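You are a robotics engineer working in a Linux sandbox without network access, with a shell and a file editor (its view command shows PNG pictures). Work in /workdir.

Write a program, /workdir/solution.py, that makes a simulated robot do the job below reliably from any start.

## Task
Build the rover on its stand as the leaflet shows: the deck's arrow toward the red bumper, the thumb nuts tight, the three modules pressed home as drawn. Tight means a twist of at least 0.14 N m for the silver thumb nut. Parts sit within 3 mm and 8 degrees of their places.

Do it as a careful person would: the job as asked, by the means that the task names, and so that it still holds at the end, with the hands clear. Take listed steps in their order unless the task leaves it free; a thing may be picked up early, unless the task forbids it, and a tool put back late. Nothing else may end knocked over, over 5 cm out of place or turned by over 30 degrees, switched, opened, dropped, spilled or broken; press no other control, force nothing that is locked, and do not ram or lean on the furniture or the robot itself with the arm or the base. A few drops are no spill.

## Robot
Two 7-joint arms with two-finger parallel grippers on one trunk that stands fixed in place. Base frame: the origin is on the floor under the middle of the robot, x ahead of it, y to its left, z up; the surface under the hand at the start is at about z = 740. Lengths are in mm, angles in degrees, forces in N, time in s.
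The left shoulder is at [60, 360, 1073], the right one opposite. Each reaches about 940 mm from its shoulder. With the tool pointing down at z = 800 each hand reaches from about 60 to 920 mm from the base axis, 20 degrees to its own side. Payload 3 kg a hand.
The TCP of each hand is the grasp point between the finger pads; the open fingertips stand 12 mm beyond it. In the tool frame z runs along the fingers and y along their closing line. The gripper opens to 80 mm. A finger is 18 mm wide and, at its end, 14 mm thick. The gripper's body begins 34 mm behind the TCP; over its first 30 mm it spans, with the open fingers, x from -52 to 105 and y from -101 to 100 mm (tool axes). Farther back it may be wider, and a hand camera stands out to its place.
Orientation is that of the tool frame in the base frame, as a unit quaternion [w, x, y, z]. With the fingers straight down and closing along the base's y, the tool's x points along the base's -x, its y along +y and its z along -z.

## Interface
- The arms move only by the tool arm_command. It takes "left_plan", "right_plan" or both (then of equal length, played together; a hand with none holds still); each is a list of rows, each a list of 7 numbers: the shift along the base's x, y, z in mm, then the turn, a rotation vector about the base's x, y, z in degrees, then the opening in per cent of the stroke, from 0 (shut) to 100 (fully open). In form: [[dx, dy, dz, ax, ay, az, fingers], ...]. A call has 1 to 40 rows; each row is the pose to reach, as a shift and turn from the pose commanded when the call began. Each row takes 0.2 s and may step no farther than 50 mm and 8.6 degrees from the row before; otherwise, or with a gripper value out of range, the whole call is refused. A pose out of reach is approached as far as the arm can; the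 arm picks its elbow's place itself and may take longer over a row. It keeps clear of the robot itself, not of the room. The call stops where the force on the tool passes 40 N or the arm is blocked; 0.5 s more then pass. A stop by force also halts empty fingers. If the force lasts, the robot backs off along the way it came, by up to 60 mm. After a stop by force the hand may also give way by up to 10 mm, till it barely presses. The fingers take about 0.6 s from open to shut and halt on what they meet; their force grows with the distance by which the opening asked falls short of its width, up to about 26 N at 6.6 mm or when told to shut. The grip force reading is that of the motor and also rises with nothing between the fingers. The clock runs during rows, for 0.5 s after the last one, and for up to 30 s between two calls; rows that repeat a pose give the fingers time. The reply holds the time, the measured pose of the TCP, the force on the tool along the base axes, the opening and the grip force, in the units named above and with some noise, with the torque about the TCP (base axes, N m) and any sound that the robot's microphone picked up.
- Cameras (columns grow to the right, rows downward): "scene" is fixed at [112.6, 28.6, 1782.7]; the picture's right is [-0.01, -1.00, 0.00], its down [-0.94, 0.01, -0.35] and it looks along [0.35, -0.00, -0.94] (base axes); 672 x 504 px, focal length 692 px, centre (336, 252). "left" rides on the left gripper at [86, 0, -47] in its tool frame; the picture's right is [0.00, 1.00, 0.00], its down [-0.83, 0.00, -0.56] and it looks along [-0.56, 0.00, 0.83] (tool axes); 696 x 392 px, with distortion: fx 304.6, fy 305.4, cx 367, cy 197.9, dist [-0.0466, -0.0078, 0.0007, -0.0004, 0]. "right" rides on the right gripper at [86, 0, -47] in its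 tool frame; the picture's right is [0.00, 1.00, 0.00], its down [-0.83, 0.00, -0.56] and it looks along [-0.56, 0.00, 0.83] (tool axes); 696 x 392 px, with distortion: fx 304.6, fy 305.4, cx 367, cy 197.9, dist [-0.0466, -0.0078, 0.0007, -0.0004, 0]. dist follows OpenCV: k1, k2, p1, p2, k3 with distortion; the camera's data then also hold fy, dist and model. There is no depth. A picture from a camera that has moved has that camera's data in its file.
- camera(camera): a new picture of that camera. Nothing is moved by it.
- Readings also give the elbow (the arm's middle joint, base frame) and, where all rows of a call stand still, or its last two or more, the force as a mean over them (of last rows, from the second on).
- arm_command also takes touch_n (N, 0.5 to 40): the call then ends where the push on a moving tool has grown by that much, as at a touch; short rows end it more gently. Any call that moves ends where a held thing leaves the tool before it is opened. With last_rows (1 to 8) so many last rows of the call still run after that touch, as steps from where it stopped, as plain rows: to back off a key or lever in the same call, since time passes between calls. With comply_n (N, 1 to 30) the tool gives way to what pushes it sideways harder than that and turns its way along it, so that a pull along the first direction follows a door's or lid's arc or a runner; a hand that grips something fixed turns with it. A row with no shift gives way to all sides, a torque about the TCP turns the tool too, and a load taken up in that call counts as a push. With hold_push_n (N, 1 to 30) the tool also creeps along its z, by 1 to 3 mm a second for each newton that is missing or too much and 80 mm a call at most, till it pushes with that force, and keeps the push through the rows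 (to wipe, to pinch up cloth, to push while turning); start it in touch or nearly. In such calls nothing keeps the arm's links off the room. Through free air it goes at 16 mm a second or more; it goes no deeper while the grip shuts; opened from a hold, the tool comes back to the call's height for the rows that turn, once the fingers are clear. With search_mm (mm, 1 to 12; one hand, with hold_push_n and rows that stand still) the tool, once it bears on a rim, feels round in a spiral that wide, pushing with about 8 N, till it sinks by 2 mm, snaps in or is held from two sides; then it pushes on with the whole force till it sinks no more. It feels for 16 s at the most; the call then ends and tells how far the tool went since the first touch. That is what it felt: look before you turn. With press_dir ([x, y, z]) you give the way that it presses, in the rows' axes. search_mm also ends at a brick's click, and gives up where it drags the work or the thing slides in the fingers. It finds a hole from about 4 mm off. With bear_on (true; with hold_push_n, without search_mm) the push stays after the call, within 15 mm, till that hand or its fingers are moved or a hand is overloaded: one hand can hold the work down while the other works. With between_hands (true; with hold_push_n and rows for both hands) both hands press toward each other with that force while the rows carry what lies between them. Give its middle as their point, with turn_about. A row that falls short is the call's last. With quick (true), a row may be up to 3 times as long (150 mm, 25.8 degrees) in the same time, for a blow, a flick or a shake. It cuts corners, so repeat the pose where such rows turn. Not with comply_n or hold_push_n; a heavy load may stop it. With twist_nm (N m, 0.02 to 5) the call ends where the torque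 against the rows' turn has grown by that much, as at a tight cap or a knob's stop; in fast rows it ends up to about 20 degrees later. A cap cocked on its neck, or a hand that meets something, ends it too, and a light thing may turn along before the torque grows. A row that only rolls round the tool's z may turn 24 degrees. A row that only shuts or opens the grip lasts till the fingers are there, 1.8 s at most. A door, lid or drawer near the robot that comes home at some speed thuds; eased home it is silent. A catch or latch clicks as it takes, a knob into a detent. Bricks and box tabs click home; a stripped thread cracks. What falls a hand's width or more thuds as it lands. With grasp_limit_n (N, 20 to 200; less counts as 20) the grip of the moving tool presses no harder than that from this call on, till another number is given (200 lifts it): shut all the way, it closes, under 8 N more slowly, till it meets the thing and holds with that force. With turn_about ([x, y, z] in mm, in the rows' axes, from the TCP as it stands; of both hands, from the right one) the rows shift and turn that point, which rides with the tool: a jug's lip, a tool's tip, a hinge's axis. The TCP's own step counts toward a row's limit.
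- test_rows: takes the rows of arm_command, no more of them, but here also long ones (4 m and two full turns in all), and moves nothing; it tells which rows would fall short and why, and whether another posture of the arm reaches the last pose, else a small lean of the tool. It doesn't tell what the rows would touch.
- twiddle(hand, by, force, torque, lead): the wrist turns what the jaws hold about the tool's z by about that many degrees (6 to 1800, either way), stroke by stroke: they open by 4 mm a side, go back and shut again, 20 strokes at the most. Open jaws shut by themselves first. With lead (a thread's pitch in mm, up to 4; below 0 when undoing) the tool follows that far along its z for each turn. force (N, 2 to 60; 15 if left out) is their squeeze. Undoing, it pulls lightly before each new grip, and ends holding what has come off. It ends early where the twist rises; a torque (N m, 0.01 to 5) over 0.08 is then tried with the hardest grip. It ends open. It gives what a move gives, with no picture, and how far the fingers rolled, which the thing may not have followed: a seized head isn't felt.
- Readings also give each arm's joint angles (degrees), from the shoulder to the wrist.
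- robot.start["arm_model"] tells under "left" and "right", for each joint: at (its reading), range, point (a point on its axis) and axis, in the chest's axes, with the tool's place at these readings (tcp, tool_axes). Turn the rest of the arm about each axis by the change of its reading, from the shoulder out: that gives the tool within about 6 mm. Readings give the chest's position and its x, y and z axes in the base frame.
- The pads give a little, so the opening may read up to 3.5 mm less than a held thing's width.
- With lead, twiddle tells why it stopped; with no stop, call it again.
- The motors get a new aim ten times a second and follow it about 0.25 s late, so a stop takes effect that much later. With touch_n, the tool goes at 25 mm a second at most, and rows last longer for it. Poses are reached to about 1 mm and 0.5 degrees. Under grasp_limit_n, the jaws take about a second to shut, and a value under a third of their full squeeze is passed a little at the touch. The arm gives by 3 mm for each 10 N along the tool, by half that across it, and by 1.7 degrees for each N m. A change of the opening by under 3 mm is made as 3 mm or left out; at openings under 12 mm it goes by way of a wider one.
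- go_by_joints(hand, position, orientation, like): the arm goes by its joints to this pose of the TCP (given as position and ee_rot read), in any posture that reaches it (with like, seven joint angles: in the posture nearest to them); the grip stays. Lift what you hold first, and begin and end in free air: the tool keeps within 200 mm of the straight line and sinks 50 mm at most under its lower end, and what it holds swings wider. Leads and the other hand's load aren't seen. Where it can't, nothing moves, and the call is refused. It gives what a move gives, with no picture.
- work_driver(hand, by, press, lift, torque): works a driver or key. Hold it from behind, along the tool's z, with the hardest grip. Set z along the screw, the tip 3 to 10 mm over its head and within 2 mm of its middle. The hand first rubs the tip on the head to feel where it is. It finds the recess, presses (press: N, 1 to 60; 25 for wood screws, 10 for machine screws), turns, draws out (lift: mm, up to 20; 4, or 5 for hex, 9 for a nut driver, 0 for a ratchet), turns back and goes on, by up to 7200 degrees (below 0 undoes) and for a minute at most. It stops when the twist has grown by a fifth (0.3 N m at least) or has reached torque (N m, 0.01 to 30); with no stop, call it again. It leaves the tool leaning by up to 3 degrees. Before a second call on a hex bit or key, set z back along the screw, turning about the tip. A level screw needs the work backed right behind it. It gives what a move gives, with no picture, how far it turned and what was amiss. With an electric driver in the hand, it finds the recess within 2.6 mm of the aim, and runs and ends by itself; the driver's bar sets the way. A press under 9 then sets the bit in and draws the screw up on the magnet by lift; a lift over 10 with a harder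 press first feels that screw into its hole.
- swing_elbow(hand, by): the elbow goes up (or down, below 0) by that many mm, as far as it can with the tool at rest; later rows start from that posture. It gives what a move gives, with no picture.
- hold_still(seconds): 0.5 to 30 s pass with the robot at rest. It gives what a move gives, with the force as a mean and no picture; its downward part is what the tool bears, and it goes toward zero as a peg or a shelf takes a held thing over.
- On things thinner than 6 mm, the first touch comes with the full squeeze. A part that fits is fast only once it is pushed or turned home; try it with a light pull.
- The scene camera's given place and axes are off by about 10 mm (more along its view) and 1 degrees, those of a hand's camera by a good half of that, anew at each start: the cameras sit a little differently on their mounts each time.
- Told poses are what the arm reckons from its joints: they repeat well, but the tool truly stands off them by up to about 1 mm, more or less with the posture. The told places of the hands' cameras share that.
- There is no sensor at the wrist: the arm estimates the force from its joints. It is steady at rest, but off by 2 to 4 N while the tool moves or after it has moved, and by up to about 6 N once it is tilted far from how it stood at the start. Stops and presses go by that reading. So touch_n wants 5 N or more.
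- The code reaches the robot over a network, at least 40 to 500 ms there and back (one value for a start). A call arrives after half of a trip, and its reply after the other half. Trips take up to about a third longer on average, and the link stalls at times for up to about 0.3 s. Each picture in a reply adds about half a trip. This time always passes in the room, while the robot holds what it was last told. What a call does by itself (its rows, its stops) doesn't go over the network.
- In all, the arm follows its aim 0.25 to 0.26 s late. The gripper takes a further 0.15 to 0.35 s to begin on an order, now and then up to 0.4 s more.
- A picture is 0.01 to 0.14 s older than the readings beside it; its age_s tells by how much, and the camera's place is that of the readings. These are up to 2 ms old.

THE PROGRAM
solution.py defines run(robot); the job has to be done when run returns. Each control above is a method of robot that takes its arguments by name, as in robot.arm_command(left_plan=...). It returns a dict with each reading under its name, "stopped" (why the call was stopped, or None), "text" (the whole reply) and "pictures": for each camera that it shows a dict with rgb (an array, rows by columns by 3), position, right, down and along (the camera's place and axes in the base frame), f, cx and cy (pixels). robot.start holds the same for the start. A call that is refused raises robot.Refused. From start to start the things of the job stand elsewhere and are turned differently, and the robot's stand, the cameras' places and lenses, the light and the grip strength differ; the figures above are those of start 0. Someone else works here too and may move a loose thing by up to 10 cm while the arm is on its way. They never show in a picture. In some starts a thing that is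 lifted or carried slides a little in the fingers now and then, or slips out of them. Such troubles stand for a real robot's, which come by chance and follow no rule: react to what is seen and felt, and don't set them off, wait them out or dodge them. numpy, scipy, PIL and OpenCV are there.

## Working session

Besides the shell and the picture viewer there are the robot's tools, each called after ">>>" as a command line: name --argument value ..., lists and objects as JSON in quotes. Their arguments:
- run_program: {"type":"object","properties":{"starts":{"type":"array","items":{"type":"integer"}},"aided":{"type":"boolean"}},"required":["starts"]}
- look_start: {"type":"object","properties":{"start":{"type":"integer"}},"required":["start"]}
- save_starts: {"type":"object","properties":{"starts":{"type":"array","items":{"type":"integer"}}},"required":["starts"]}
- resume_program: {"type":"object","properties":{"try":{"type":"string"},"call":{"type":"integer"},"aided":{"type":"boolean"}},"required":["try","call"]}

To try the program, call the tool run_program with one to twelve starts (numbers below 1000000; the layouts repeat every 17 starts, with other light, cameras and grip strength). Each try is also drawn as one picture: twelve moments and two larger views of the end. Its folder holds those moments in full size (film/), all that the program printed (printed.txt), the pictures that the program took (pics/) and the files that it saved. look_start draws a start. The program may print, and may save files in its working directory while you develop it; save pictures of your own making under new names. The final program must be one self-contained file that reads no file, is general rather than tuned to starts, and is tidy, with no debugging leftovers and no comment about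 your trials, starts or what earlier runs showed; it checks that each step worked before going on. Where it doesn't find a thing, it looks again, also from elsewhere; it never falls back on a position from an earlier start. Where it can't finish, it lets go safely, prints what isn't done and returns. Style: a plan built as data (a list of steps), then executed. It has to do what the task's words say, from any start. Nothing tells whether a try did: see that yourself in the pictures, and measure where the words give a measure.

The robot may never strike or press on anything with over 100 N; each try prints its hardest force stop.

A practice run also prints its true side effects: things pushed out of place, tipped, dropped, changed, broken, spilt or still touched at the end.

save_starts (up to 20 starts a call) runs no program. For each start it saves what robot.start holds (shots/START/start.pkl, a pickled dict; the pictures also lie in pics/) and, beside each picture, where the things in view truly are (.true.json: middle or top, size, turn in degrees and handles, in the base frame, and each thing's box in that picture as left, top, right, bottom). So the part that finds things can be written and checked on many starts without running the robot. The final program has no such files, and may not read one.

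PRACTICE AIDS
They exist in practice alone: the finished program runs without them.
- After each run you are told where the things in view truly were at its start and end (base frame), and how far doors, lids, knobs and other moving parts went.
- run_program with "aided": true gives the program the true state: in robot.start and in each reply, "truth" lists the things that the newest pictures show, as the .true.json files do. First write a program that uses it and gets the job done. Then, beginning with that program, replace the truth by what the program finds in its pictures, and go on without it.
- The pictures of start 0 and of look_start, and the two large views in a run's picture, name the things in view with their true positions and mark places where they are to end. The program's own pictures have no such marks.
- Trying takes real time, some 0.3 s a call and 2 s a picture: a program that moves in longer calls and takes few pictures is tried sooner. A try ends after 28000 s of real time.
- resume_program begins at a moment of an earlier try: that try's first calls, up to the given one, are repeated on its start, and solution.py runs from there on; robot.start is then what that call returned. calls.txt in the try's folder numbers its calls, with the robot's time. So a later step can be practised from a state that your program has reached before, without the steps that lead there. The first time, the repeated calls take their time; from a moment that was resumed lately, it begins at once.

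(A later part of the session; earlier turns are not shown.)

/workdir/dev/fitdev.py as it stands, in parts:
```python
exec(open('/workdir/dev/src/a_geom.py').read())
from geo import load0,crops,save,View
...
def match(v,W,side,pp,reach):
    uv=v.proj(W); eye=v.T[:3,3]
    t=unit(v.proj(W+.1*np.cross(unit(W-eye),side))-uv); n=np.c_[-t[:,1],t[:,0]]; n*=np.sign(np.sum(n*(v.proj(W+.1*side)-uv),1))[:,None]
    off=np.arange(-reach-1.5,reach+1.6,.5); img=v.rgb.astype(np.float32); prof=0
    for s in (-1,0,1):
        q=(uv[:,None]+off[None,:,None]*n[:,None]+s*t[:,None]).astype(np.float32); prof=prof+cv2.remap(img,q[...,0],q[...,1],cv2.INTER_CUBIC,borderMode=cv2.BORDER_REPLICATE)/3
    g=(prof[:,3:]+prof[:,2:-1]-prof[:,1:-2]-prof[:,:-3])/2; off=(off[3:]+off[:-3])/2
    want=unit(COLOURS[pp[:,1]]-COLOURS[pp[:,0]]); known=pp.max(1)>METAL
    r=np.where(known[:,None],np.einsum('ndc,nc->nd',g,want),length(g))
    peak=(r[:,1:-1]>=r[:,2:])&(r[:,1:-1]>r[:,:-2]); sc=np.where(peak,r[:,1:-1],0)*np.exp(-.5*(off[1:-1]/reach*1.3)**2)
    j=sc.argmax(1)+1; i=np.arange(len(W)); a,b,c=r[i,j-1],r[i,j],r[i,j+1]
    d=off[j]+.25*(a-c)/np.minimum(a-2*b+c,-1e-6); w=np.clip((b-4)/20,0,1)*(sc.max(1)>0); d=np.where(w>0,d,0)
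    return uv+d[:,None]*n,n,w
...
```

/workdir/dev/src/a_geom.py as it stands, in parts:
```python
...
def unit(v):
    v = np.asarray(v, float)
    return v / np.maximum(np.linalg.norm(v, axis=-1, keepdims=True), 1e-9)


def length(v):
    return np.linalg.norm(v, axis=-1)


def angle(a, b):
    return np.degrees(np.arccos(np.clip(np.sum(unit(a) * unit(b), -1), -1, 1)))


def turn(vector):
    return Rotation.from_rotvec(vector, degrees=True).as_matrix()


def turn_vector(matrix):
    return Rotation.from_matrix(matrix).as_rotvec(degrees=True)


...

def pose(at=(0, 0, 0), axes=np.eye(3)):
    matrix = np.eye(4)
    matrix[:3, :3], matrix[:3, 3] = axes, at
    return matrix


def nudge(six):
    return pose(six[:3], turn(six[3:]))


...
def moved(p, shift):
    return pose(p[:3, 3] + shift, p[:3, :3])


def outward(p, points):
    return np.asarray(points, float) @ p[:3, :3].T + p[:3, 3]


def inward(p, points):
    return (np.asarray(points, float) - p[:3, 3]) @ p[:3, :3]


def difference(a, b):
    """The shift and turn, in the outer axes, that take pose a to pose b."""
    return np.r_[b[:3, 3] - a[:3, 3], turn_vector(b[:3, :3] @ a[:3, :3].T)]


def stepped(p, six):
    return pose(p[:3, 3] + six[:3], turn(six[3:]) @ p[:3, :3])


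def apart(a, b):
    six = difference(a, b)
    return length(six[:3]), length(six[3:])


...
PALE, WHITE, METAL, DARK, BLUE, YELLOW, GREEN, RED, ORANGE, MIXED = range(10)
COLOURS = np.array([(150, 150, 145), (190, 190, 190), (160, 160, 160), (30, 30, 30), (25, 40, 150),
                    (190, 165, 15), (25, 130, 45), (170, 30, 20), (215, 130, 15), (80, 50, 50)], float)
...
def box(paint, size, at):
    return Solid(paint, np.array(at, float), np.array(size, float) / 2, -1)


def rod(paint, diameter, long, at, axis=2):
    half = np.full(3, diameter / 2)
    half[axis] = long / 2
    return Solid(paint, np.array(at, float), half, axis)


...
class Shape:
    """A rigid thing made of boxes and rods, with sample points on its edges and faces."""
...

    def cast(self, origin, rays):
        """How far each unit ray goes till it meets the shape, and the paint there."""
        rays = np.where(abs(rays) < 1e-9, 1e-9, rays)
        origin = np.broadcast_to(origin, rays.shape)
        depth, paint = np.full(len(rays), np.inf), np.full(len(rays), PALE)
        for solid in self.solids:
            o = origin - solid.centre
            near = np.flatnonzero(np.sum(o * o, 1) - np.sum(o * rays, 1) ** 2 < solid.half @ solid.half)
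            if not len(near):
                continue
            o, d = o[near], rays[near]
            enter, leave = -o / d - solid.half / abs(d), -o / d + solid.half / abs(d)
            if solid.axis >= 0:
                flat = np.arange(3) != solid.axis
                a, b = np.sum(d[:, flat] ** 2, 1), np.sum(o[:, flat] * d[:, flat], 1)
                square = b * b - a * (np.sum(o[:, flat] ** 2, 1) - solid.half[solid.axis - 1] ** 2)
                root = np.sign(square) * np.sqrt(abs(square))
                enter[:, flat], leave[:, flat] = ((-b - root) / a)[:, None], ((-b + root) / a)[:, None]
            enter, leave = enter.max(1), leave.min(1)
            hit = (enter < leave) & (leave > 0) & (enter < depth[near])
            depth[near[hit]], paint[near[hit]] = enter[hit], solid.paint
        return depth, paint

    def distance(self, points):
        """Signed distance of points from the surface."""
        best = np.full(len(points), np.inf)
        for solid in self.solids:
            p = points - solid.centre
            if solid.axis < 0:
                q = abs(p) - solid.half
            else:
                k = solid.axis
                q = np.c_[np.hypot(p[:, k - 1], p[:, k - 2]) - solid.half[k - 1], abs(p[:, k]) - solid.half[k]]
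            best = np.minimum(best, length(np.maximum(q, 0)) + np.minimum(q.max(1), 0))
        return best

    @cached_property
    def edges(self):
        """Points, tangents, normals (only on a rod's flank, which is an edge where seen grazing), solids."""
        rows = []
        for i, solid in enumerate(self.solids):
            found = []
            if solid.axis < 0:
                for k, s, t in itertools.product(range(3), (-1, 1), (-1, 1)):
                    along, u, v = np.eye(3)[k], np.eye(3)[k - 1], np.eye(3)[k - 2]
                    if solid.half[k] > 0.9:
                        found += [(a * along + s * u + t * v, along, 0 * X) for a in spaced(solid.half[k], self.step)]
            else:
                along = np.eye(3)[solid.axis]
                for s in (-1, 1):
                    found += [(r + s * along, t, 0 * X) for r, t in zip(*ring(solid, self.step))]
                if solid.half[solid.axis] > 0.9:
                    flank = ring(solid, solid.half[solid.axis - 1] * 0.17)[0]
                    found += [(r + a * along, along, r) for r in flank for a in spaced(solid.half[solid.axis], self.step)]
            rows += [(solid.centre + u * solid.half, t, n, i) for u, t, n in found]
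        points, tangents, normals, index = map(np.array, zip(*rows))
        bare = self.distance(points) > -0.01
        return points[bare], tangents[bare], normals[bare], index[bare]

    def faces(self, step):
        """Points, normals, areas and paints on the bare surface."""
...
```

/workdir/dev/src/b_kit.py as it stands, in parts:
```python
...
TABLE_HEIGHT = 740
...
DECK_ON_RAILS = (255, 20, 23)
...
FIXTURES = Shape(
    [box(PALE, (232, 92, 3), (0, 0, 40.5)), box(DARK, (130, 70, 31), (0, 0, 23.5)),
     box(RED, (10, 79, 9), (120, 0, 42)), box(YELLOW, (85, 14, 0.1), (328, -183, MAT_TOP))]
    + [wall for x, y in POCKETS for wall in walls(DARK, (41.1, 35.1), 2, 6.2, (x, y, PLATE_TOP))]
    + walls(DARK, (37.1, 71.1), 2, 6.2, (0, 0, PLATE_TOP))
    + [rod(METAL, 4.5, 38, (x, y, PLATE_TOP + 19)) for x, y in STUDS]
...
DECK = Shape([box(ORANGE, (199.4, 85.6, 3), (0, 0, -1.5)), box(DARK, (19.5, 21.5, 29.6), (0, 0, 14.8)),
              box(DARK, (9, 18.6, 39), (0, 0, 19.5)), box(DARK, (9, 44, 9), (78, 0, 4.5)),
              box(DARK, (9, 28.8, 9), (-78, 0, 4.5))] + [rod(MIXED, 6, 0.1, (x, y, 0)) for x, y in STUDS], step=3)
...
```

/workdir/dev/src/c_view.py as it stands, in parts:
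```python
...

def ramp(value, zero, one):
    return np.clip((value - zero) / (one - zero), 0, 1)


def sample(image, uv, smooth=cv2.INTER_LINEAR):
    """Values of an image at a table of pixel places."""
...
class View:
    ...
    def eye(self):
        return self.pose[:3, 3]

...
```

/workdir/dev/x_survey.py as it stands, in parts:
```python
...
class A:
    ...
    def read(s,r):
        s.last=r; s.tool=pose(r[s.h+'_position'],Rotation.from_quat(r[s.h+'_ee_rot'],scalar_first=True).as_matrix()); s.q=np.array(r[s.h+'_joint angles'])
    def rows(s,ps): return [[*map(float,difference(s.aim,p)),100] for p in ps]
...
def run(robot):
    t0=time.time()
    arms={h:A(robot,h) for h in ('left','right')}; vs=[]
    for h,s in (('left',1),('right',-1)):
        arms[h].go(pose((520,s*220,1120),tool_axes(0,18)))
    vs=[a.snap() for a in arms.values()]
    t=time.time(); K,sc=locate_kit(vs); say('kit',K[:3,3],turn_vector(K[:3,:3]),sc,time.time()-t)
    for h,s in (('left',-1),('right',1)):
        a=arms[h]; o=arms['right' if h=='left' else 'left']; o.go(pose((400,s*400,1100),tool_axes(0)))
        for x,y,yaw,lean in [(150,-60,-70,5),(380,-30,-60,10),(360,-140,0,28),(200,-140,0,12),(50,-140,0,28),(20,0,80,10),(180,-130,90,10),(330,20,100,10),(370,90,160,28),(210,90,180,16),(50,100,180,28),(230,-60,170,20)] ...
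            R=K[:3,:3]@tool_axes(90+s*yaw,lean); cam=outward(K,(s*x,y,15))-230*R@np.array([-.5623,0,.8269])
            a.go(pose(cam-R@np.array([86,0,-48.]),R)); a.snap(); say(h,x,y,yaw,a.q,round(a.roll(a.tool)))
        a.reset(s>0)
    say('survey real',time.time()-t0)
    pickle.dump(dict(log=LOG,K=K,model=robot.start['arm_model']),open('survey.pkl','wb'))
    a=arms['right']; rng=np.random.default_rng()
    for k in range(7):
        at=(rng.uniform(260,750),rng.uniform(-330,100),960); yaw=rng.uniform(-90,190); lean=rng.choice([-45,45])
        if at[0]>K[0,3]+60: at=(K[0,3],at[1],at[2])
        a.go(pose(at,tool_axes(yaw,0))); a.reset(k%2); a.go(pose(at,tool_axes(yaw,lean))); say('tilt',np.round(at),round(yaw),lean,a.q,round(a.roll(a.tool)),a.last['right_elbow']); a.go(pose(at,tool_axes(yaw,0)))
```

```bash
cd /workdir
cat > dev/src/f_arm.py <<'E'


# ---------------------------------------------------------------- the arms

class Linkage:
    """The kinematics of one arm, for many postures at once."""

    def __init__(self, start, side):
        model, chest = start["arm_model"][side], pose(start["chest position"], np.transpose(start["chest axes"]))
        self.zero, self.points = np.array(model["at"]), outward(chest, model["point"])
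        self.axes = unit(model["axis"]) @ chest[:3, :3].T
        self.tool = tool_pose(start, side)
        self.low, self.high = np.array(model["range"], float).T
        self.low[3], self.low[5], self.high[3] = 27, -26, 176

    def forward(self, joints):
        """Tool poses, and how they change with each joint (in units of 200 mm and of radians)."""
        axes, at, spins, pivots = np.eye(3)[None], np.zeros((len(joints), 3)), [], []
        for axis, point, change in zip(self.axes, self.points, np.radians(joints - self.zero).T[..., None, None]):
            pivots.append(at + axes @ point)
            cross = np.cross(np.eye(3), axis)
            axes = axes @ (np.eye(3) + np.sin(change) * cross + (1 - np.cos(change)) * (cross @ cross))
            spins.append(axes @ axis)
            at = pivots[-1] - axes @ point
        tools, spins = pose(at, axes) @ self.tool, np.stack(spins, 1)
        sweeps = np.cross(spins, tools[:, None, :3, 3] - np.stack(pivots, 1)) / 200
        return tools, np.concatenate([sweeps, spins], 2)

    def solve(self, tools):
        """Elbow-up postures for tool poses, and how strained they are: from 0, infinite where out of reach."""
        wrists = tools[:, :3, 3] - 200 * tools[:, :3, 2] - self.points[0]
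        bearing = np.degrees(np.arctan2(wrists[:, 1], wrists[:, 0]))
        yaw = np.degrees(np.arctan2(-tools[:, 1, 0] - tools[:, 0, 1], tools[:, 1, 1] - tools[:, 0, 0]))
        way = np.sign(self.axes[0, 2])
        joints = np.tile([0.0, 15, 0, 120, 0, 45, 0], (len(tools), 1))
        joints[:, 0], joints[:, 6] = way * bearing, way * (bearing - yaw)
        ease = np.array([1, 1, 0.05, 1, 1, 1, 1])[:, None]
        for _ in range(10):
            reached, rates = self.forward(joints)
            miss = difference(reached, tools) / np.repeat([200, np.degrees(1)], 3)
            push = np.linalg.solve(rates.swapaxes(1, 2) @ (ease * rates) + 1e-3 * np.eye(6), miss[..., None])
            change = np.degrees(ease * rates @ push)[..., 0]
            joints += change * np.minimum(1, 25 / (abs(change).max(1, keepdims=True) + 1e-9))
        middle = (self.low[6] + self.high[6]) / 2
        joints[:, 6] = (joints[:, 6] - middle + 180) % 360 + middle - 180
        room = np.minimum(joints - self.low, self.high - joints).min(1)
        strain = ramp(room, 25, 6) ** 2 + ramp(abs(joints[:, 4]), 45, 80) ** 2 + ramp(abs(joints[:, 2]), 10, 30)
        fine = (room > 6) & (length(miss) < 0.01) & (abs(joints[:, 4]) < 80) & (abs(joints[:, 2]) < 30)
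        return joints, np.where(fine, strain, np.inf)


def tool_pose(readings, side):
    w, x, y, z = readings[side + "_ee_rot"]
    return pose(readings[side + "_position"], Rotation.from_quat([x, y, z, w]).as_matrix())
E
python - <<'E'
import re
s=open('dev/src/a_geom.py').read()
s=s.replace('''def pose(at=(0, 0, 0), axes=np.eye(3)):
    matrix = np.eye(4)
    matrix[:3, :3], matrix[:3, 3] = axes, at
    return matrix
''','''def pose(at=(0, 0, 0), axes=np.eye(3)):
    matrix = np.zeros(np.broadcast_shapes(np.shape(at)[:-1], np.shape(axes)[:-2]) + (4, 4))
    matrix[..., :3, :3], matrix[..., :3, 3], matrix[..., 3, 3] = axes, at, 1
    return matrix
''').replace('''    return pose(p[:3, 3] + shift, p[:3, :3])
''','''    return pose(p[..., :3, 3] + shift, p[..., :3, :3])
''').replace('''    return np.r_[b[:3, 3] - a[:3, 3], turn_vector(b[:3, :3] @ a[:3, :3].T)]
''','''    swing = turn_vector(b[..., :3, :3] @ a[..., :3, :3].swapaxes(-1, -2))
    return np.concatenate([b[..., :3, 3] - a[..., :3, 3], swing], -1)
''').replace('''    return pose(p[:3, 3] + six[:3], turn(six[3:]) @ p[:3, :3])
''','''    return pose(p[..., :3, 3] + six[..., :3], turn(six[..., 3:]) @ p[..., :3, :3])
''').replace('''    return length(six[:3]), length(six[3:])
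''','''    return length(six[..., :3]), length(six[..., 3:])
''').replace('''def inward(p, points):''','''def carried(poses, points):
    """The same points under each of many poses."""
    return points @ poses[:, :3, :3].swapaxes(1, 2) + poses[:, None, :3, 3]


def inward(p, points):''').replace('''def angle(a, b):''','''def ramp(value, zero, one):
    return np.clip((value - zero) / (one - zero), 0, 1)


def angle(a, b):''')
open('dev/src/a_geom.py','w').write(s)
s=open('dev/src/c_view.py').read()
s=s.replace('''def ramp(value, zero, one):
    return np.clip((value - zero) / (one - zero), 0, 1)


''','')
open('dev/src/c_view.py','w').write(s)
E
cat > dev/lib.py <<'E'
import glob,pickle,time,sys,os
os.environ['OMP_NUM_THREADS']=os.environ['OPENBLAS_NUM_THREADS']='1'
for _f in sorted(glob.glob('/workdir/dev/src/*.py')): exec(compile(open(_f).read(),_f,'exec'))
np.set_printoptions(precision=2,suppress=True,linewidth=170)
def survey_file(s): return glob.glob(f'/workdir/runs/00[78]_start{s or 17}/survey.pkl')[0]
def save(name,ims,cols,sc=1):
    ims=[cv2.resize(np.clip(i,0,255).astype(np.uint8),None,fx=sc,fy=sc,interpolation=cv2.INTER_CUBIC if sc>1 else cv2.INTER_AREA) for i in ims]
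    ims=[i if i.ndim==3 else np.dstack([i]*3) for i in ims]
    h=max(i.shape[0] for i in ims); w=max(i.shape[1] for i in ims)
    W=np.zeros((h*((len(ims)+cols-1)//cols),w*cols,3),np.uint8)
    for k,i in enumerate(ims): W[h*(k//cols):h*(k//cols)+i.shape[0],w*(k%cols):w*(k%cols)+i.shape[1]]=i
    cv2.imwrite('/workdir/v/'+name+'.jpg',W[...,::-1],[1,92])
E
cd dev && python - <<'E'
from lib import *
d=pickle.load(open(survey_file(10),'rb'))
st=pickle.load(open('../shots/10/start.pkl','rb'))
print(st['arm_model']['left']['at'],d['model']['left']['at'],st['left_joint angles'])
for h in ('left','right'):
    L=Linkage(st,h); rs=[e['read'] for e in d['log'] if e['hand']==h]
    q=np.array([r[h+'_joint angles'] for r in rs]); T=np.array([tool_pose(r,h) for r in rs])
    print(abs(difference(L.forward(q)[0],T)).max(0))
    j,s=L.solve(T); print(np.c_[j,s] if h=='left' else s)
t=time.time(); L.solve(np.repeat(T,100,0)); print(time.time()-t); t=time.time(); L.solve(T[:1]); print(time.time()-t)
E
```

```text
[15.86, -9.47, 5.11, 129.63, 0.95, 59.89, 20.37] [15.86, -9.47, 5.11, 129.63, 0.95, 59.89, 20.37] [15.9, -9.5, 5.1, 129.6, 1.0, 59.9, 20.4]
[0.5  0.98 0.93 0.18 0.09 0.16]
[[  14.91   -2.36    0.09  111.51    4.51   88.32   13.88    0.  ]
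 [  29.97    7.01    0.25  138.47    8.37   34.15   93.1     0.  ]
 [  -0.85    3.24    0.37  141.7    12.75   40.82   49.51    0.  ]
 [   1.92    4.29    0.04  138.6     1.03   64.93    1.1     0.  ]
 [  25.56   -5.01    0.16  150.88    6.89   45.21   20.22    0.  ]
 [  34.67   18.95    0.48  117.97   16.78   67.59   25.04    0.  ]
 [  36.36   24.11   -0.23  110.17   -8.67   53.24  -38.24    0.  ]
 [  28.33   -4.17   -0.32  151.38  -14.54   38.02  -50.24    0.  ]
 [   5.3    10.14   -0.52  133.66  -17.07   36.27  -81.48    0.  ]
 [   0.08   13.48   -3.52  135.79  -60.19    7.66 -105.13    0.19]
 [  16.18   19.09   -0.48  125.04  -10.52   20.83 -154.85    0.  ]
 [  31.07   24.89   -2.43  117.81  -44.4    17.31 -110.66    0.  ]
 [  15.86   -1.22   -0.57  154.17  -43.56   12.09 -113.39    0.03]]
[0.71 0.59 0.57 0.11 0.13 0.14]
[0.   0.   0.   0.   0.01 0.   0.   0.03 0.   0.21 0.   0.01 0.08]
0.06531882286071777
0.003926515579223633
```

```bash
cd /workdir && cat >> dev/src/b_kit.py <<'E'

STROKE, FINGERTIP = 80, 12.5
FINGER = Shape([box(DARK, (wide, thick, front - back), (0, thick / 2, (front + back) / 2)) for wide, thick, back, front
                in ((18, 14, -5.5, FINGERTIP), (20, 18, -12, -5.5), (21, 22, -18, -12), (21, 26, -34, -18))])
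PALM = Shape([box(WHITE, (40, 202, 30), (0, 0, -49)), box(WHITE, (62, 204, 42), (0, 0, -85)),
              box(WHITE, (26, 30, 38), (-40, 0, -63)), box(DARK, (37, 44, 34), (88.5, 0, -66)),
              box(DARK, (56, 30, 30), (54, 0, -83)), rod(WHITE, 120, 130, (0, 0, -171))])


def finger_poses(opening):
    """Where the two fingers are in the tool frame."""
    return [pose(opening / 2 * Y), pose(-opening / 2 * Y, turn(180 * Z))]
E
cat > dev/src/c_view.py <<'E'


# ---------------------------------------------------------------- pictures

def sample(image, uv, smooth=cv2.INTER_LINEAR):
    """Values of an image at a table of pixel places."""
    return cv2.remap(image, uv.astype(np.float32), None, smooth, borderMode=cv2.BORDER_REPLICATE)


def nearest(maps, uv, layers=0):
    """Values of a map, or of a stack of maps, at the nearest pixels."""
    high, wide = maps.shape[-2:]
    cols, rows = np.clip(uv[..., 0] + 0.5, 0, wide - 1).astype(int), np.clip(uv[..., 1] + 0.5, 0, high - 1).astype(int)
    return maps.ravel()[(layers * high + rows) * wide + cols]


def blur(image, sigma):
    return cv2.GaussianBlur(np.asarray(image, np.float32), (0, 0), sigma)


def grow(image, radius):
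    return cv2.dilate(image, cv2.getStructuringElement(cv2.MORPH_ELLIPSE, (2 * radius + 1,) * 2))


def paints(image):
    """For each paint, how well each pixel of a balanced picture agrees with it, from 0 to 1."""
    hue, colour, bright = cv2.split(cv2.cvtColor(np.asarray(image, np.float32), cv2.COLOR_RGB2HSV))
    vivid = ramp(colour * bright, 16, 32)

    def tint(middle, wide, least):
        return ramp(abs((hue - middle + 180) % 360 - 180), wide + 4, wide - 4) * vivid * ramp(colour, least, least + 0.15)

    maps = {BLUE: tint(238, 28, 0.2), YELLOW: tint(56, 13, 0.45), GREEN: tint(135, 35, 0.25),
            RED: tint(358, 20, 0.3), ORANGE: tint(31, 12, 0.45)}
    plain = 1 - np.max(list(maps.values()), axis=0)
    maps[DARK] = ramp(bright, 105, 60) * plain
    maps[PALE] = maps[WHITE] = maps[METAL] = ramp(bright, 50, 95) * plain
    maps[MIXED] = 1 - np.maximum(maps[BLUE], 0.7 * maps[PALE])
    return np.array([maps[k] for k in sorted(maps)], np.float32)


def slopes(image):
    """The structure tensor of a colour picture: its trace, and its direction as a complex number."""
    across, down = (cv2.Sobel(image, cv2.CV_32F, a, 1 - a, scale=1 / 8) for a in (1, 0))
    return np.mean(across ** 2 + down ** 2, 2), np.mean((across + 1j * down) ** 2, 2)


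class View:
    """A picture of a hand camera, with the camera's pose corrected by that hand's calibration."""

    def __init__(self, picture, tool, opening, correction):
        self.rgb, self.tool, self.opening = picture["rgb"], tool, opening
        self.size = np.array(self.rgb.shape[1::-1])
        self.focal = np.array([picture["f"], picture.get("fy", picture["f"])])
        self.principal = np.array([picture["cx"], picture["cy"]])
        self.dist = np.array(picture.get("dist", np.zeros(5)), float)
        axes = Rotation.from_matrix(np.c_[picture["right"], picture["down"], picture["along"]])
        self.told = pose(picture["position"], axes.as_matrix())
        self.pose = self.told @ correction
        pixels = self.rgb[::4, ::4].reshape(-1, 3) + 1.0
        pale = (pixels.min(1) > 0.55 * pixels.max(1)) & (pixels.max(1) > 0.5 * np.percentile(pixels.max(1), 80))
        self.gain = np.float32(COLOURS[PALE, 0] / np.median(pixels[pale] if pale.any() else pixels, axis=0))

    @property
    def eye(self):
        return self.pose[:3, 3]

    @property
    def balanced(self):
        """The picture scaled so that its pale parts are a middling grey."""
        return self.rgb * self.gain

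    def project(self, points):
        c = inward(self.pose, points)
        depth = np.maximum(c[..., 2], 1)
        x, y = c[..., 0] / depth, c[..., 1] / depth
        k1, k2, p1, p2, k3 = self.dist
        r2 = np.minimum(x * x + y * y, 3.2)
        gain = 1 + r2 * (k1 + r2 * (k2 + r2 * k3)) + np.clip(2 * p1 * y + 2 * p2 * x, -0.1, 0.1)
        return np.stack([x * gain + p2 * r2, y * gain + p1 * r2], -1) * self.focal + self.principal

    def rays(self, uv):
        """Unit rays of pixels, in the camera's axes."""
        matrix = np.r_[np.c_[np.diag(self.focal), self.principal], [Z]]
        flat = cv2.undistortPointsIter(np.array(uv, float).reshape(-1, 1, 2), matrix, self.dist, None, None,
                                       (cv2.TERM_CRITERIA_COUNT, 20, 0)).reshape(-1, 2)
        return unit(np.c_[flat, np.ones(len(flat))])

    def cover(self, bodies, margin):
        """A mask of the pixels that show these bodies, each a shape with its pose."""
        mask = np.zeros(self.rgb.shape[:2], np.uint8)
        for shape, where in bodies:
            for rim in shape.rims:
                points = outward(where, rim)
                points = points[inward(self.pose, points)[:, 2] > 15]
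                if len(points):
                    cv2.fillConvexPoly(mask, cv2.convexHull(np.rint(self.project(points)).astype(np.int32)), 1)
        return grow(mask, margin)

    @cached_property
    def fingers(self):
        return self.cover([(FINGER, self.tool @ finger) for finger in finger_poses(self.opening)], 4)

    def shows(self, uv):
        return ((uv > 5) & (uv < self.size - 6)).all(-1) & (nearest(self.fingers, uv) == 0)


def locate_kit(views):
    """The kit's rough pose, by sliding its pattern of colours over a map of the table, and how well it fits."""
    cell, reach = 4, 460
    xs, ys = np.arange(100 - reach, 950 + reach, cell), np.arange(-600 - reach, 600 + reach, cell)
    grid = np.stack([*np.meshgrid(xs, ys, indexing="ij"), np.zeros((len(xs), len(ys)))], -1)
    tops = [(p + at, n, a, c) for shape, at in ((FIXTURES, 0), (DECK, DECK_ON_RAILS)) for p, n, a, c in [shape.faces(3)]]
    points, normals, areas, colours = (np.concatenate(column) for column in zip(*tops))
    layers = []
    for paint, low, high in ((ORANGE, 20, 25), (RED, 40, 50), (DARK, 45, 50), (DARK, 15, 31)):
        chosen = (colours == paint) & (normals[:, 2] > 0.5) & (points[:, 2] > low) & (points[:, 2] < high)
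        total, count = 0, 1e-3
        for view in views:
            uv = view.project(grid + Z * (TABLE_HEIGHT + points[chosen, 2].mean()))
            shown = view.shows(uv)
            total, count = total + shown * nearest(paints(blur(view.balanced, 0.7)), uv, paint), count + shown
        contrast = blur(total / count, 1.2) - blur(total / count, 16 if paint == ORANGE else 6)
        layers.append((contrast, points[chosen], areas[chosen] / areas[chosen].sum()))
    bins = [np.arange(-reach, reach + 2 * cell, cell) - cell / 2] * 2
    best = (-np.inf, None)
    for yaw in range(-180, 180, 3):
        axes, score = turn(yaw * Z), 0
        for contrast, spots, weights in layers:
            pattern = np.histogram2d(*(spots @ axes.T)[:, :2].T, bins, weights=weights)[0]
            score = score + cv2.matchTemplate(contrast, pattern.astype(np.float32), cv2.TM_CCORR)
        i, j = np.unravel_index(score.argmax(), score.shape)
        if score[i, j] > best[0]:
            best = (score[i, j], pose((xs[i] + reach, ys[j] + reach, TABLE_HEIGHT), axes))
    return best[1], best[0]


def calibrate(views):
    """How one hand's camera sits on its mount, from features that its pictures share, and where those features are."""
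    sift = cv2.SIFT_create(900, contrastThreshold=0.02, enable_precise_upscale=True)
    features = [sift.detectAndCompute(cv2.cvtColor(view.rgb, cv2.COLOR_RGB2GRAY), None) for view in views]
    pairs = np.array([(i, j, best.queryIdx, *keys[best.queryIdx].pt, *others[best.trainIdx].pt)
                      for (i, (keys, marks)), (j, (others, theirs)) in itertools.combinations(enumerate(features), 2)
                      if len(keys) > 1 and len(others) > 1
                      for best, second in cv2.BFMatcher().knnMatch(marks, theirs, k=2)
                      if best.distance < 0.75 * second.distance])
    pairs = pairs[length(pairs[:, 3:5] - pairs[:, 5:]) > 3]
    told = np.array([view.told for view in views])
    ends = [(pairs[:, k].astype(int), views[0].rays(pairs[:, 3 + 2 * k:5 + 2 * k])) for k in (0, 1)]

    def sightlines(six):
        poses = told @ nudge(six)
        return [(poses[index, :3, 3], np.einsum("nij,nj->ni", poses[index, :3, :3], rays)) for index, rays in ends]

    def misses(six):
        (start, a), (end, b) = sightlines(six)
        first, second = np.cross(end - start, a), np.cross(end - start, b)
        return views[0].focal[0] * np.sum(first * b, 1) / np.hypot(length(first), length(second) + 1e-6)

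    six = np.zeros(6)
    for scale in (3, 1, 0.4):
        six = least_squares(misses, six, loss="cauchy", f_scale=scale).x
    (start, a), (end, b) = sightlines(six)
    normal = np.cross(a, b)
    depth = np.sum(np.cross(end - start, b) * normal, 1) / (np.sum(normal ** 2, 1) + 1e-9)
    sound = (abs(misses(six)) < 1) & (length(normal) > 0.15) & (depth > 60) & (depth < 600)
    return nudge(six), (start + a * depth[:, None])[sound]
E
python - <<'E'
s=open('/workdir/dev/src/a_geom.py').read()
s=s.replace('''    @cached_property
    def edges(self):
        """Points, tangents, normals (only on a rod's flank, which is an edge where seen grazing), solids."""
''','''    @cached_property
    def wires(self):
        """Points, tangents, normals (only on a rod's flank, which is an edge where seen grazing), solids."""
''').replace('''        points, tangents, normals, index = map(np.array, zip(*rows))
        bare = self.distance(points) > -0.01
        return points[bare], tangents[bare], normals[bare], index[bare]
''','''        return [np.array(column) for column in zip(*rows)]

    @cached_property
    def edges(self):
        bare = self.distance(self.wires[0]) > -0.01
        return [column[bare] for column in self.wires]

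    @cached_property
    def rims(self):
        """For each solid, points whose hull it is."""
        points, _, normals, index = self.wires
        return [points[(index == i) & ~normals.any(1)] for i in range(len(self.solids))]
''')
open('/workdir/dev/src/a_geom.py','w').write(s)
E
cd dev && cat > t_cal.py <<'E'
from lib import *
for s in eval(sys.argv[1]):
    d=pickle.load(open(survey_file(s),'rb')); t=time.time()
    vs=[View(e['pic'],tool_pose(e['read'],e['hand']),80,np.eye(4)) for e in d['log']]
    K,sc=locate_kit(vs[:2]); t1=time.time(); C={}; pts=[]
    for h,sl in (('left',vs[2:14]),('right',vs[14:])):
        C[h],p=calibrate(sl); pts.append(p)
    print(s,K[:3,3],round(float(sc),2),difference(np.eye(4),C['left']),difference(np.eye(4),C['right']),[len(p) for p in pts],round(t1-t,1),round(time.time()-t1,1),flush=True)
    pickle.dump(dict(K=K,C=C,pts=np.concatenate(pts)),open(f'cache/cal{s}.pkl','wb'))
E
mkdir -p cache; (python t_cal.py "range(0,17,2)" & python t_cal.py "range(1,17,2)"; wait) | sort -n
```

```text
0 [556. -80. 740.] 1.47 [ 4.59 -3.91 14.98  0.29 -0.15 -0.79] [ 1.19  5.48 -2.52  0.1   0.52  0.58] [601, 572] 2.0 3.1
1 [456.  80. 740.] 1.36 [ 0.68  4.54 -4.56 -0.28  0.19 -0.57] [ 1.62 -3.47 -8.62 -0.22 -0.16 -0.11] [1066, 671] 2.0 2.7
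2 [456.  32. 740.] 1.22 [ -4.01  10.64 -11.36   0.2    0.21  -0.05] [-0.04 -0.85 -7.6  -0.16 -0.12  0.3 ] [678, 699] 1.9 3.0
3 [660.  32. 740.] 1.48 [-0.71 -3.5  -5.94 -0.12  0.12  0.1 ] [ 1.84 -2.43  0.02  0.23  0.35  0.31] [931, 411] 2.0 2.8
4 [508.  84. 740.] 1.66 [ 1.51  0.73 -3.48  0.11  0.05  0.53] [ 0.74  3.    5.67 -0.23 -0.32  0.41] [803, 768] 1.9 2.8
5 [608. -68. 740.] 1.68 [-3.43 -4.03  0.82 -0.45  0.67 -0.26] [-4.46  5.13  2.34  0.47  0.1  -0.19] [312, 672] 2.0 3.2
6 [552. -24. 740.] 1.51 [ 4.07  2.87  1.86  0.18  0.04 -0.37] [ -1.61   2.9  -15.55   0.15   0.11   0.3 ] [924, 495] 1.9 2.6
7 [656.  32. 740.] 1.63 [-1.93 -2.7  -2.95 -0.02  0.07 -0.46] [ 2.14 -4.22 -7.81  0.12 -0.39 -0.34] [748, 647] 2.0 2.8
8 [500. -20. 740.] 1.6 [ 0.46  6.53 14.39 -0.12  0.01 -0.65] [  0.53   2.74 -10.98  -0.26  -0.65  -0.21] [482, 568] 2.0 2.9
9 [552.  28. 740.] 1.52 [-2.37  2.72 -3.81 -0.49  0.52 -0.18] [2.36 6.54 0.04 0.32 0.64 0.05] [512, 448] 1.9 2.8
10 [556. -16. 740.] 1.4 [  1.01  -4.98 -10.1   -0.31   0.09  -0.05] [-3.36  3.5  -9.8  -0.31  0.02  0.87] [433, 588] 1.8 2.7
11 [512.  24. 740.] 1.54 [ 7.09 -4.67 -8.45  0.14  0.31  0.33] [-1.06  6.16 -1.29 -0.01  0.34  0.32] [656, 564] 1.9 2.8
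12 [568. -76. 740.] 1.48 [  0.85  -6.21 -10.72   0.82   0.73  -0.13] [8.2  4.16 1.8  0.93 0.13 0.34] [467, 443] 1.8 2.7
13 [ 508. -112.  740.] 1.75 [-2.65 -1.57  2.66 -0.02 -0.31  0.33] [-3.4   4.14  4.78  0.15 -0.27 -0.15] [402, 526] 1.8 2.6
14 [464.  36. 740.] 1.25 [ -1.74   6.18 -20.97   0.96   0.58   0.42] [ -0.65  -1.17 -12.98   0.24  -0.46   0.16] [559, 588] 1.8 2.3
15 [504.  36. 740.] 1.33 [ 1.09  6.13 -3.36 -0.16 -0.67 -0.07] [ -0.32   4.51 -13.91   0.02  -0.37   0.16] [649, 665] 1.8 2.7
16 [556.  -8. 740.] 1.18 [-5.6  -1.11 -3.93 -0.46 -0.2   0.09] [ 5.5  -5.39 -2.9   0.55 -0.23 -0.37] [523, 578] 1.8 1.8
```

```bash
cd /workdir && python - <<'E'
s=open('/workdir/dev/src/a_geom.py').read()
a=s.index('    def cast(self'); b=s.index('    def distance(self')
s=s[:a]+'''    def cast(self, origin, rays):
        """How far each unit ray goes till it meets the shape, and the paint there."""
        depth, paint = np.full(len(rays), np.inf), np.full(len(rays), PALE)
        offsets = origin - self.centre
        grazing = (offsets @ rays.T) ** 2 > np.sum(offsets ** 2 - self.half ** 2, 1)[:, None]
        for index in np.flatnonzero(grazing.any(1)):
            solid, o, near = self.solids[index], offsets[index, :, None], np.flatnonzero(grazing[index])
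            d = rays[near].T.copy()
            d[abs(d) < 1e-9] = 1e-9
            enter, leave = -o / d - solid.half[:, None] / abs(d), -o / d + solid.half[:, None] / abs(d)
            if solid.axis >= 0:
                flat = np.arange(3) != solid.axis
                a, b = np.sum(d[flat] ** 2, 0), np.sum(o[flat] * d[flat], 0)
                square = b * b - a * (np.sum(o[flat] ** 2) - solid.half[solid.axis - 1] ** 2)
                root = np.sign(square) * np.sqrt(abs(square))
                enter[flat], leave[flat] = (-b - root) / a, (-b + root) / a
            enter, leave = enter.max(0), leave.min(0)
            hit = (enter < leave) & (leave > 0) & (enter < depth[near])
            depth[near[hit]], paint[near[hit]] = enter[hit], solid.paint
        return depth, paint

'''+s[b:]
s+='''

def cast(bodies, eye, rays):
    """The nearest hits of rays on several bodies, each a shape with its pose."""
    depth, paint = np.full(len(rays), np.inf), np.full(len(rays), PALE)
    for shape, where in bodies:
        far, colour = shape.cast(inward(where, eye), rays @ where[:3, :3])
        depth, paint = np.minimum(far, depth), np.where(far < depth, colour, paint)
    return depth, paint


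def outline(shape, where, eye, others=(), wanted=True):
    """The edge points that show from an eye: their numbers, the ways across them, and the paints on both sides."""
    points, tangents, normals, _ = shape.edges
    rays = unit(points - inward(where, eye))
    index = np.flatnonzero(wanted & (abs(np.sum(rays * normals, 1)) < 0.088) & (abs(np.sum(rays * tangents, 1)) < 0.95))
    across = unit(np.cross(rays[index], tangents[index])) @ where[:3, :3].T
    sights = outward(where, points[index]) - eye
    beside = unit(np.concatenate([sights + shift * across for shift in (0, -0.35, 0.35)]))
    depth, paint = (column.reshape(3, -1) for column in cast([(shape, where), *others], eye, beside))
    shown = depth[0] > length(sights) - 0.8 - 4 * length(normals[index])
    shown &= (paint[1] != paint[2]) | (paint[1] == WHITE) | (paint[1] == METAL)
    return index[shown], across[shown], paint[1:].T[shown]
'''
open('/workdir/dev/src/a_geom.py','w').write(s)
E
cat > dev/src/d_fit.py <<'E'


# ---------------------------------------------------------------- fitting shapes to pictures

Match = namedtuple("Match", "view points pixels normals weights")


def match_edges(shape, where, view, others, reach):
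    """Pairs a shape's edges with the picture's, up to reach pixels to either side."""
    shown = view.shows(view.project(outward(where, shape.edges[0])))
    index, across, sides = outline(shape, where, view.eye, others, shown)
    if len(index) < 6:
        return None
    points = outward(where, shape.edges[0][index])
    uv = view.project(points)
    along = unit(view.project(points + 0.1 * np.cross(unit(points - view.eye), across)) - uv)
    normals = along[:, ::-1] * (-1, 1)
    normals *= np.sign(np.sum(normals * (view.project(points + 0.1 * across) - uv), 1))[:, None]
    offsets, image = np.arange(-reach - 1.5, reach + 1.6, 0.5), view.balanced
    profile = sum(sample(image, (uv + shift * along)[:, None] + offsets[:, None] * normals[:, None], cv2.INTER_CUBIC)
                  for shift in (-1, 0, 1)) / 3
    rise = (profile[:, 3:] + profile[:, 2:-1] - profile[:, 1:-2] - profile[:, :-3]) / 2
    offsets = (offsets[3:] + offsets[:-3]) / 2
    expected = unit(COLOURS[sides[:, 1]] - COLOURS[sides[:, 0]])
    rise = np.where(sides.max(1, keepdims=True) > METAL, np.einsum("ndc,nc->nd", rise, expected), length(rise))
    inner = rise[:, 1:-1]
    peaks = inner * (inner >= rise[:, 2:]) * (inner > rise[:, :-2]) * np.exp(-0.85 * (offsets[1:-1] / reach) ** 2)
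    rows, best = np.arange(len(uv)), peaks.argmax(1) + 1
    before, top, after = (rise[rows, best + k] for k in (-1, 0, 1))
    shifts = offsets[best] + np.clip(0.25 * (before - after) / np.minimum(before - 2 * top + after, -1e-6), -0.5, 0.5)
    return Match(view, shape.edges[0][index], uv + shifts[:, None] * normals, normals, ramp(top, 4, 24) * (peaks.max(1) > 0))


def edge_misses(matches, where):
    return np.concatenate([np.sum((m.view.project(outward(where, m.points)) - m.pixels) * m.normals, 1) for m in matches])


def fit(shape, start, views, others=(), doubt=(20, 30), reaches=(4, 2.5, 1.5)):
    """Moves a shape till its edges lie on the pictures', trusting start within doubt (mm, degrees).

    Gives the pose and the share of the edges that were found.
    """
    six, share = np.zeros(6), 0.0
    trust = np.diag(2 / np.repeat(doubt, 6 // len(doubt)) ** 2)
    for reach in reaches:
        matches = [m for view in views if (m := match_edges(shape, stepped(start, six), view, others, reach))]
        if not matches:
            return start, 0.0
        strengths = np.concatenate([m.weights for m in matches])
        misses = edge_misses(matches, stepped(start, six))
        rates = np.array([edge_misses(matches, stepped(start, six + 0.01 * e)) - misses for e in np.eye(6)]) / 0.01
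        for scale in np.array([1, 0.6, 0.4, 0.3, 0.3]) * reach:
            weighted = rates * strengths / (1 + (misses / scale) ** 2) ** 2
            change = -np.linalg.solve(weighted @ rates.T + trust, weighted @ misses + trust @ six)
            six, misses = six + change, misses + change @ rates
        share = np.mean(np.sqrt(strengths) * (abs(misses) < 1))
    return stepped(start, six), share
E
cd dev && cat > t_kit.py <<'E'
from lib import *
T=pickle.load(open('truth.pkl','rb'))
for s in eval(sys.argv[1]):
    d=pickle.load(open(survey_file(s),'rb')); c=pickle.load(open(f'cache/cal{s}.pkl','rb')); t=time.time()
    vs=[View(e['pic'],tool_pose(e['read'],e['hand']),80,c['C'][e['hand']]) for e in d['log']]
    true=pose(np.array([x['centre'] for x in T[s] if x['name']=='rover deck'][0])+(-20,255,-41),turn(-90*Z))
    K,_=locate_kit(vs[:2]); e0=difference(true,K)
    K,q=fit(FIXTURES,K,vs[:2],reaches=(8,5,3)); e1=difference(true,K)
    r=[fit(FIXTURES,K,v,reaches=(4,2,1.5)) for v in (vs[2:14],vs[14:])]
    print(s,e0[:2],e1[:3],*[(difference(true,k),round(float(q),2)) for k,q in r],round(time.time()-t,1),flush=True)
    c['K']=fit(FIXTURES,r[0][0],vs[2:],reaches=(2,))[0]; pickle.dump(c,open(f'cache/cal{s}.pkl','wb'))
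E
(python t_kit.py "range(0,17,2)" & python t_kit.py "range(1,17,2)"; wait) | sort -n | sed 's/array//g'
```

```text
0 [-2.  0.] [-0.48  0.03 -0.38] (([-0.03,  0.77,  0.54,  0.04,  0.08,  0.15]), 0.87) (([ 0.24, -0.41,  1.16,  0.11, -0.  , -0.04]), 0.77) 2.5
1 [ 2. -2.] [-1.13 -0.12  1.74] (([-0.91, -0.65,  0.13,  0.06,  0.13, -0.06]), 0.8) (([ 0.45, -0.09,  1.66,  0.07, -0.04, -0.06]), 0.75) 2.5
2 [2. 0.] [-0.36  0.68  0.97] (([-0.33,  0.43,  0.64, -0.05,  0.01,  0.09]), 0.81) (([ 0.09,  0.78,  1.53,  0.15, -0.05,  0.06]), 0.78) 2.3
3 [-2.  0.] [0.07 1.2  2.58] (([0.4 , 0.58, 0.61, 0.06, 0.09, 0.12]), 0.82) (([ 0.26,  0.77,  1.83,  0.22, -0.05,  0.09]), 0.75) 2.3
4 [ 0. -2.] [-0.28 -0.94 -0.24] (([-0.12, -0.41,  0.42, -0.08,  0.02,  0.09]), 0.86) (([ 0.63, -0.44,  0.77,  0.02, -0.02, -0.02]), 0.74) 2.2
5 [0. 0.] [-0.14 -0.22  0.92] (([-0.01, -0.28,  0.56, -0.09, -0.02,  0.11]), 0.87) (([ 0.25,  0.17,  0.75,  0.06, -0.03,  0.06]), 0.79) 2.3
6 [-2. -2.] [-0.45 -0.45 -0.76] (([-0.51,  0.43, -0.32, -0.01,  0.04,  0.16]), 0.84) (([-0.01,  0.58,  0.4 , -0.1 , -0.29,  0.07]), 0.66) 2.3
7 [-2.  0.] [-1.05 -0.26  2.05] (([-0.68,  0.39,  1.55, -0.06,  0.04,  0.09]), 0.79) (([-0.42, -0.43,  1.44,  0.13,  0.1 , -0.01]), 0.66) 2.2
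8 [0. 2.] [-0.6   1.35 -2.39] (([-0.68,  1.15, -0.77,  0.13,  0.14,  0.16]), 0.86) (([ 0.1 ,  0.03,  0.83,  0.02, -0.01,  0.05]), 0.81) 2.4
9 [-2.  0.] [-0.17 -0.54  0.25] (([ 0.29,  0.19,  1.06, -0.15, -0.01,  0.07]), 0.87) (([ 0.21, -0.72,  1.45,  0.01,  0.01,  0.04]), 0.77) 2.4
10 [-2.  2.] [-0.44  0.19 -0.4 ] (([-0.35,  0.3 , -0.63, -0.02,  0.06,  0.08]), 0.86) (([ 0.56, -0.1 ,  1.6 ,  0.06, -0.04,  0.02]), 0.79) 2.4
11 [ 0. -4.] [-0.42 -2.47  0.01] (([-0.13, -0.87,  0.88, -0.15,  0.05,  0.06]), 0.85) (([ 0.46, -0.94, -0.45, -0.1 , -0.16, -0.04]), 0.81) 2.3
12 [-2.  0.] [-0.65 -1.5   0.9 ] (([ 0.11,  0.18,  2.16, -0.08,  0.09,  0.13]), 0.79) (([-0.05,  0.06,  0.93, -0.1 , -0.27,  0.08]), 0.71) 2.3
13 [0. 2.] [-0.97 -0.43 -0.89] (([-0.45,  0.34, -0.7 , -0.03,  0.05,  0.12]), 0.84) (([ 0.37, -0.2 ,  0.23,  0.01, -0.25, -0.03]), 0.74) 2.3
14 [2. 0.] [-0.73  0.02  0.79] (([-0.19,  0.68,  1.43,  0.06, -0.08,  0.1 ]), 0.76) (([ 0.05, -0.05,  0.81,  0.11,  0.08,  0.02]), 0.77) 2.3
15 [0. 0.] [-1.03  1.39  0.9 ] (([-0.48,  1.2 ,  0.73,  0.1 ,  0.13,  0.18]), 0.85) (([-0.38,  0.6 ,  1.43,  0.17, -0.07,  0.08]), 0.79) 2.2
16 [-2.  2.] [-0.78  0.19  0.09] (([-0.06,  0.26,  1.04, -0.1 ,  0.04,  0.05]), 0.75) (([-0.44,  0.45,  1.23,  0.01, -0.1 ,  0.05]), 0.78) 2.2
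```

```bash
cd /workdir/dev && cat > t_ortho.py <<'E'
from lib import *
def load(s):
    d=pickle.load(open(survey_file(s),'rb')); c=pickle.load(open(f'/workdir/dev/cache/cal{s}.pkl','rb'))
    return [View(e['pic'],tool_pose(e['read'],e['hand']),80,c['C'][e['hand']]) for e in d['log']],c['K'],c['pts']
if __name__=='__main__':
  ims=[]
  for s in eval(sys.argv[1]):
    vs,K,pts=load(s); c=1.8
    g=np.stack([*np.meshgrid(np.arange(-620,740,c),np.arange(380,-240,-c))],-1); g=outward(K,np.dstack([g,np.full(g.shape[:2],8)]))
    tot=0;W=1e-30
    for v in vs:
        uv=v.project(g); w=v.shows(uv)*(200/length(g-v.eye))**30; tot=tot+sample(v.balanced,uv)*w[...,None]; W=W+w
    im=np.clip(tot/W[...,None],0,255).astype(np.uint8)
    for p in inward(K,pts):
        if p[1]>95 and p[2]>8: cv2.circle(im,(int((p[0]+620)/c),int((380-p[1])/c)),1,(255,0,255),-1)
    cv2.putText(im,str(s),(4,20),0,.7,(255,255,0),2); ims.append(im)
  save('o',ims,2)
E
python t_ortho.py "[9,10,12,13,14,15,16,11]"
```

```text
(no output)
```

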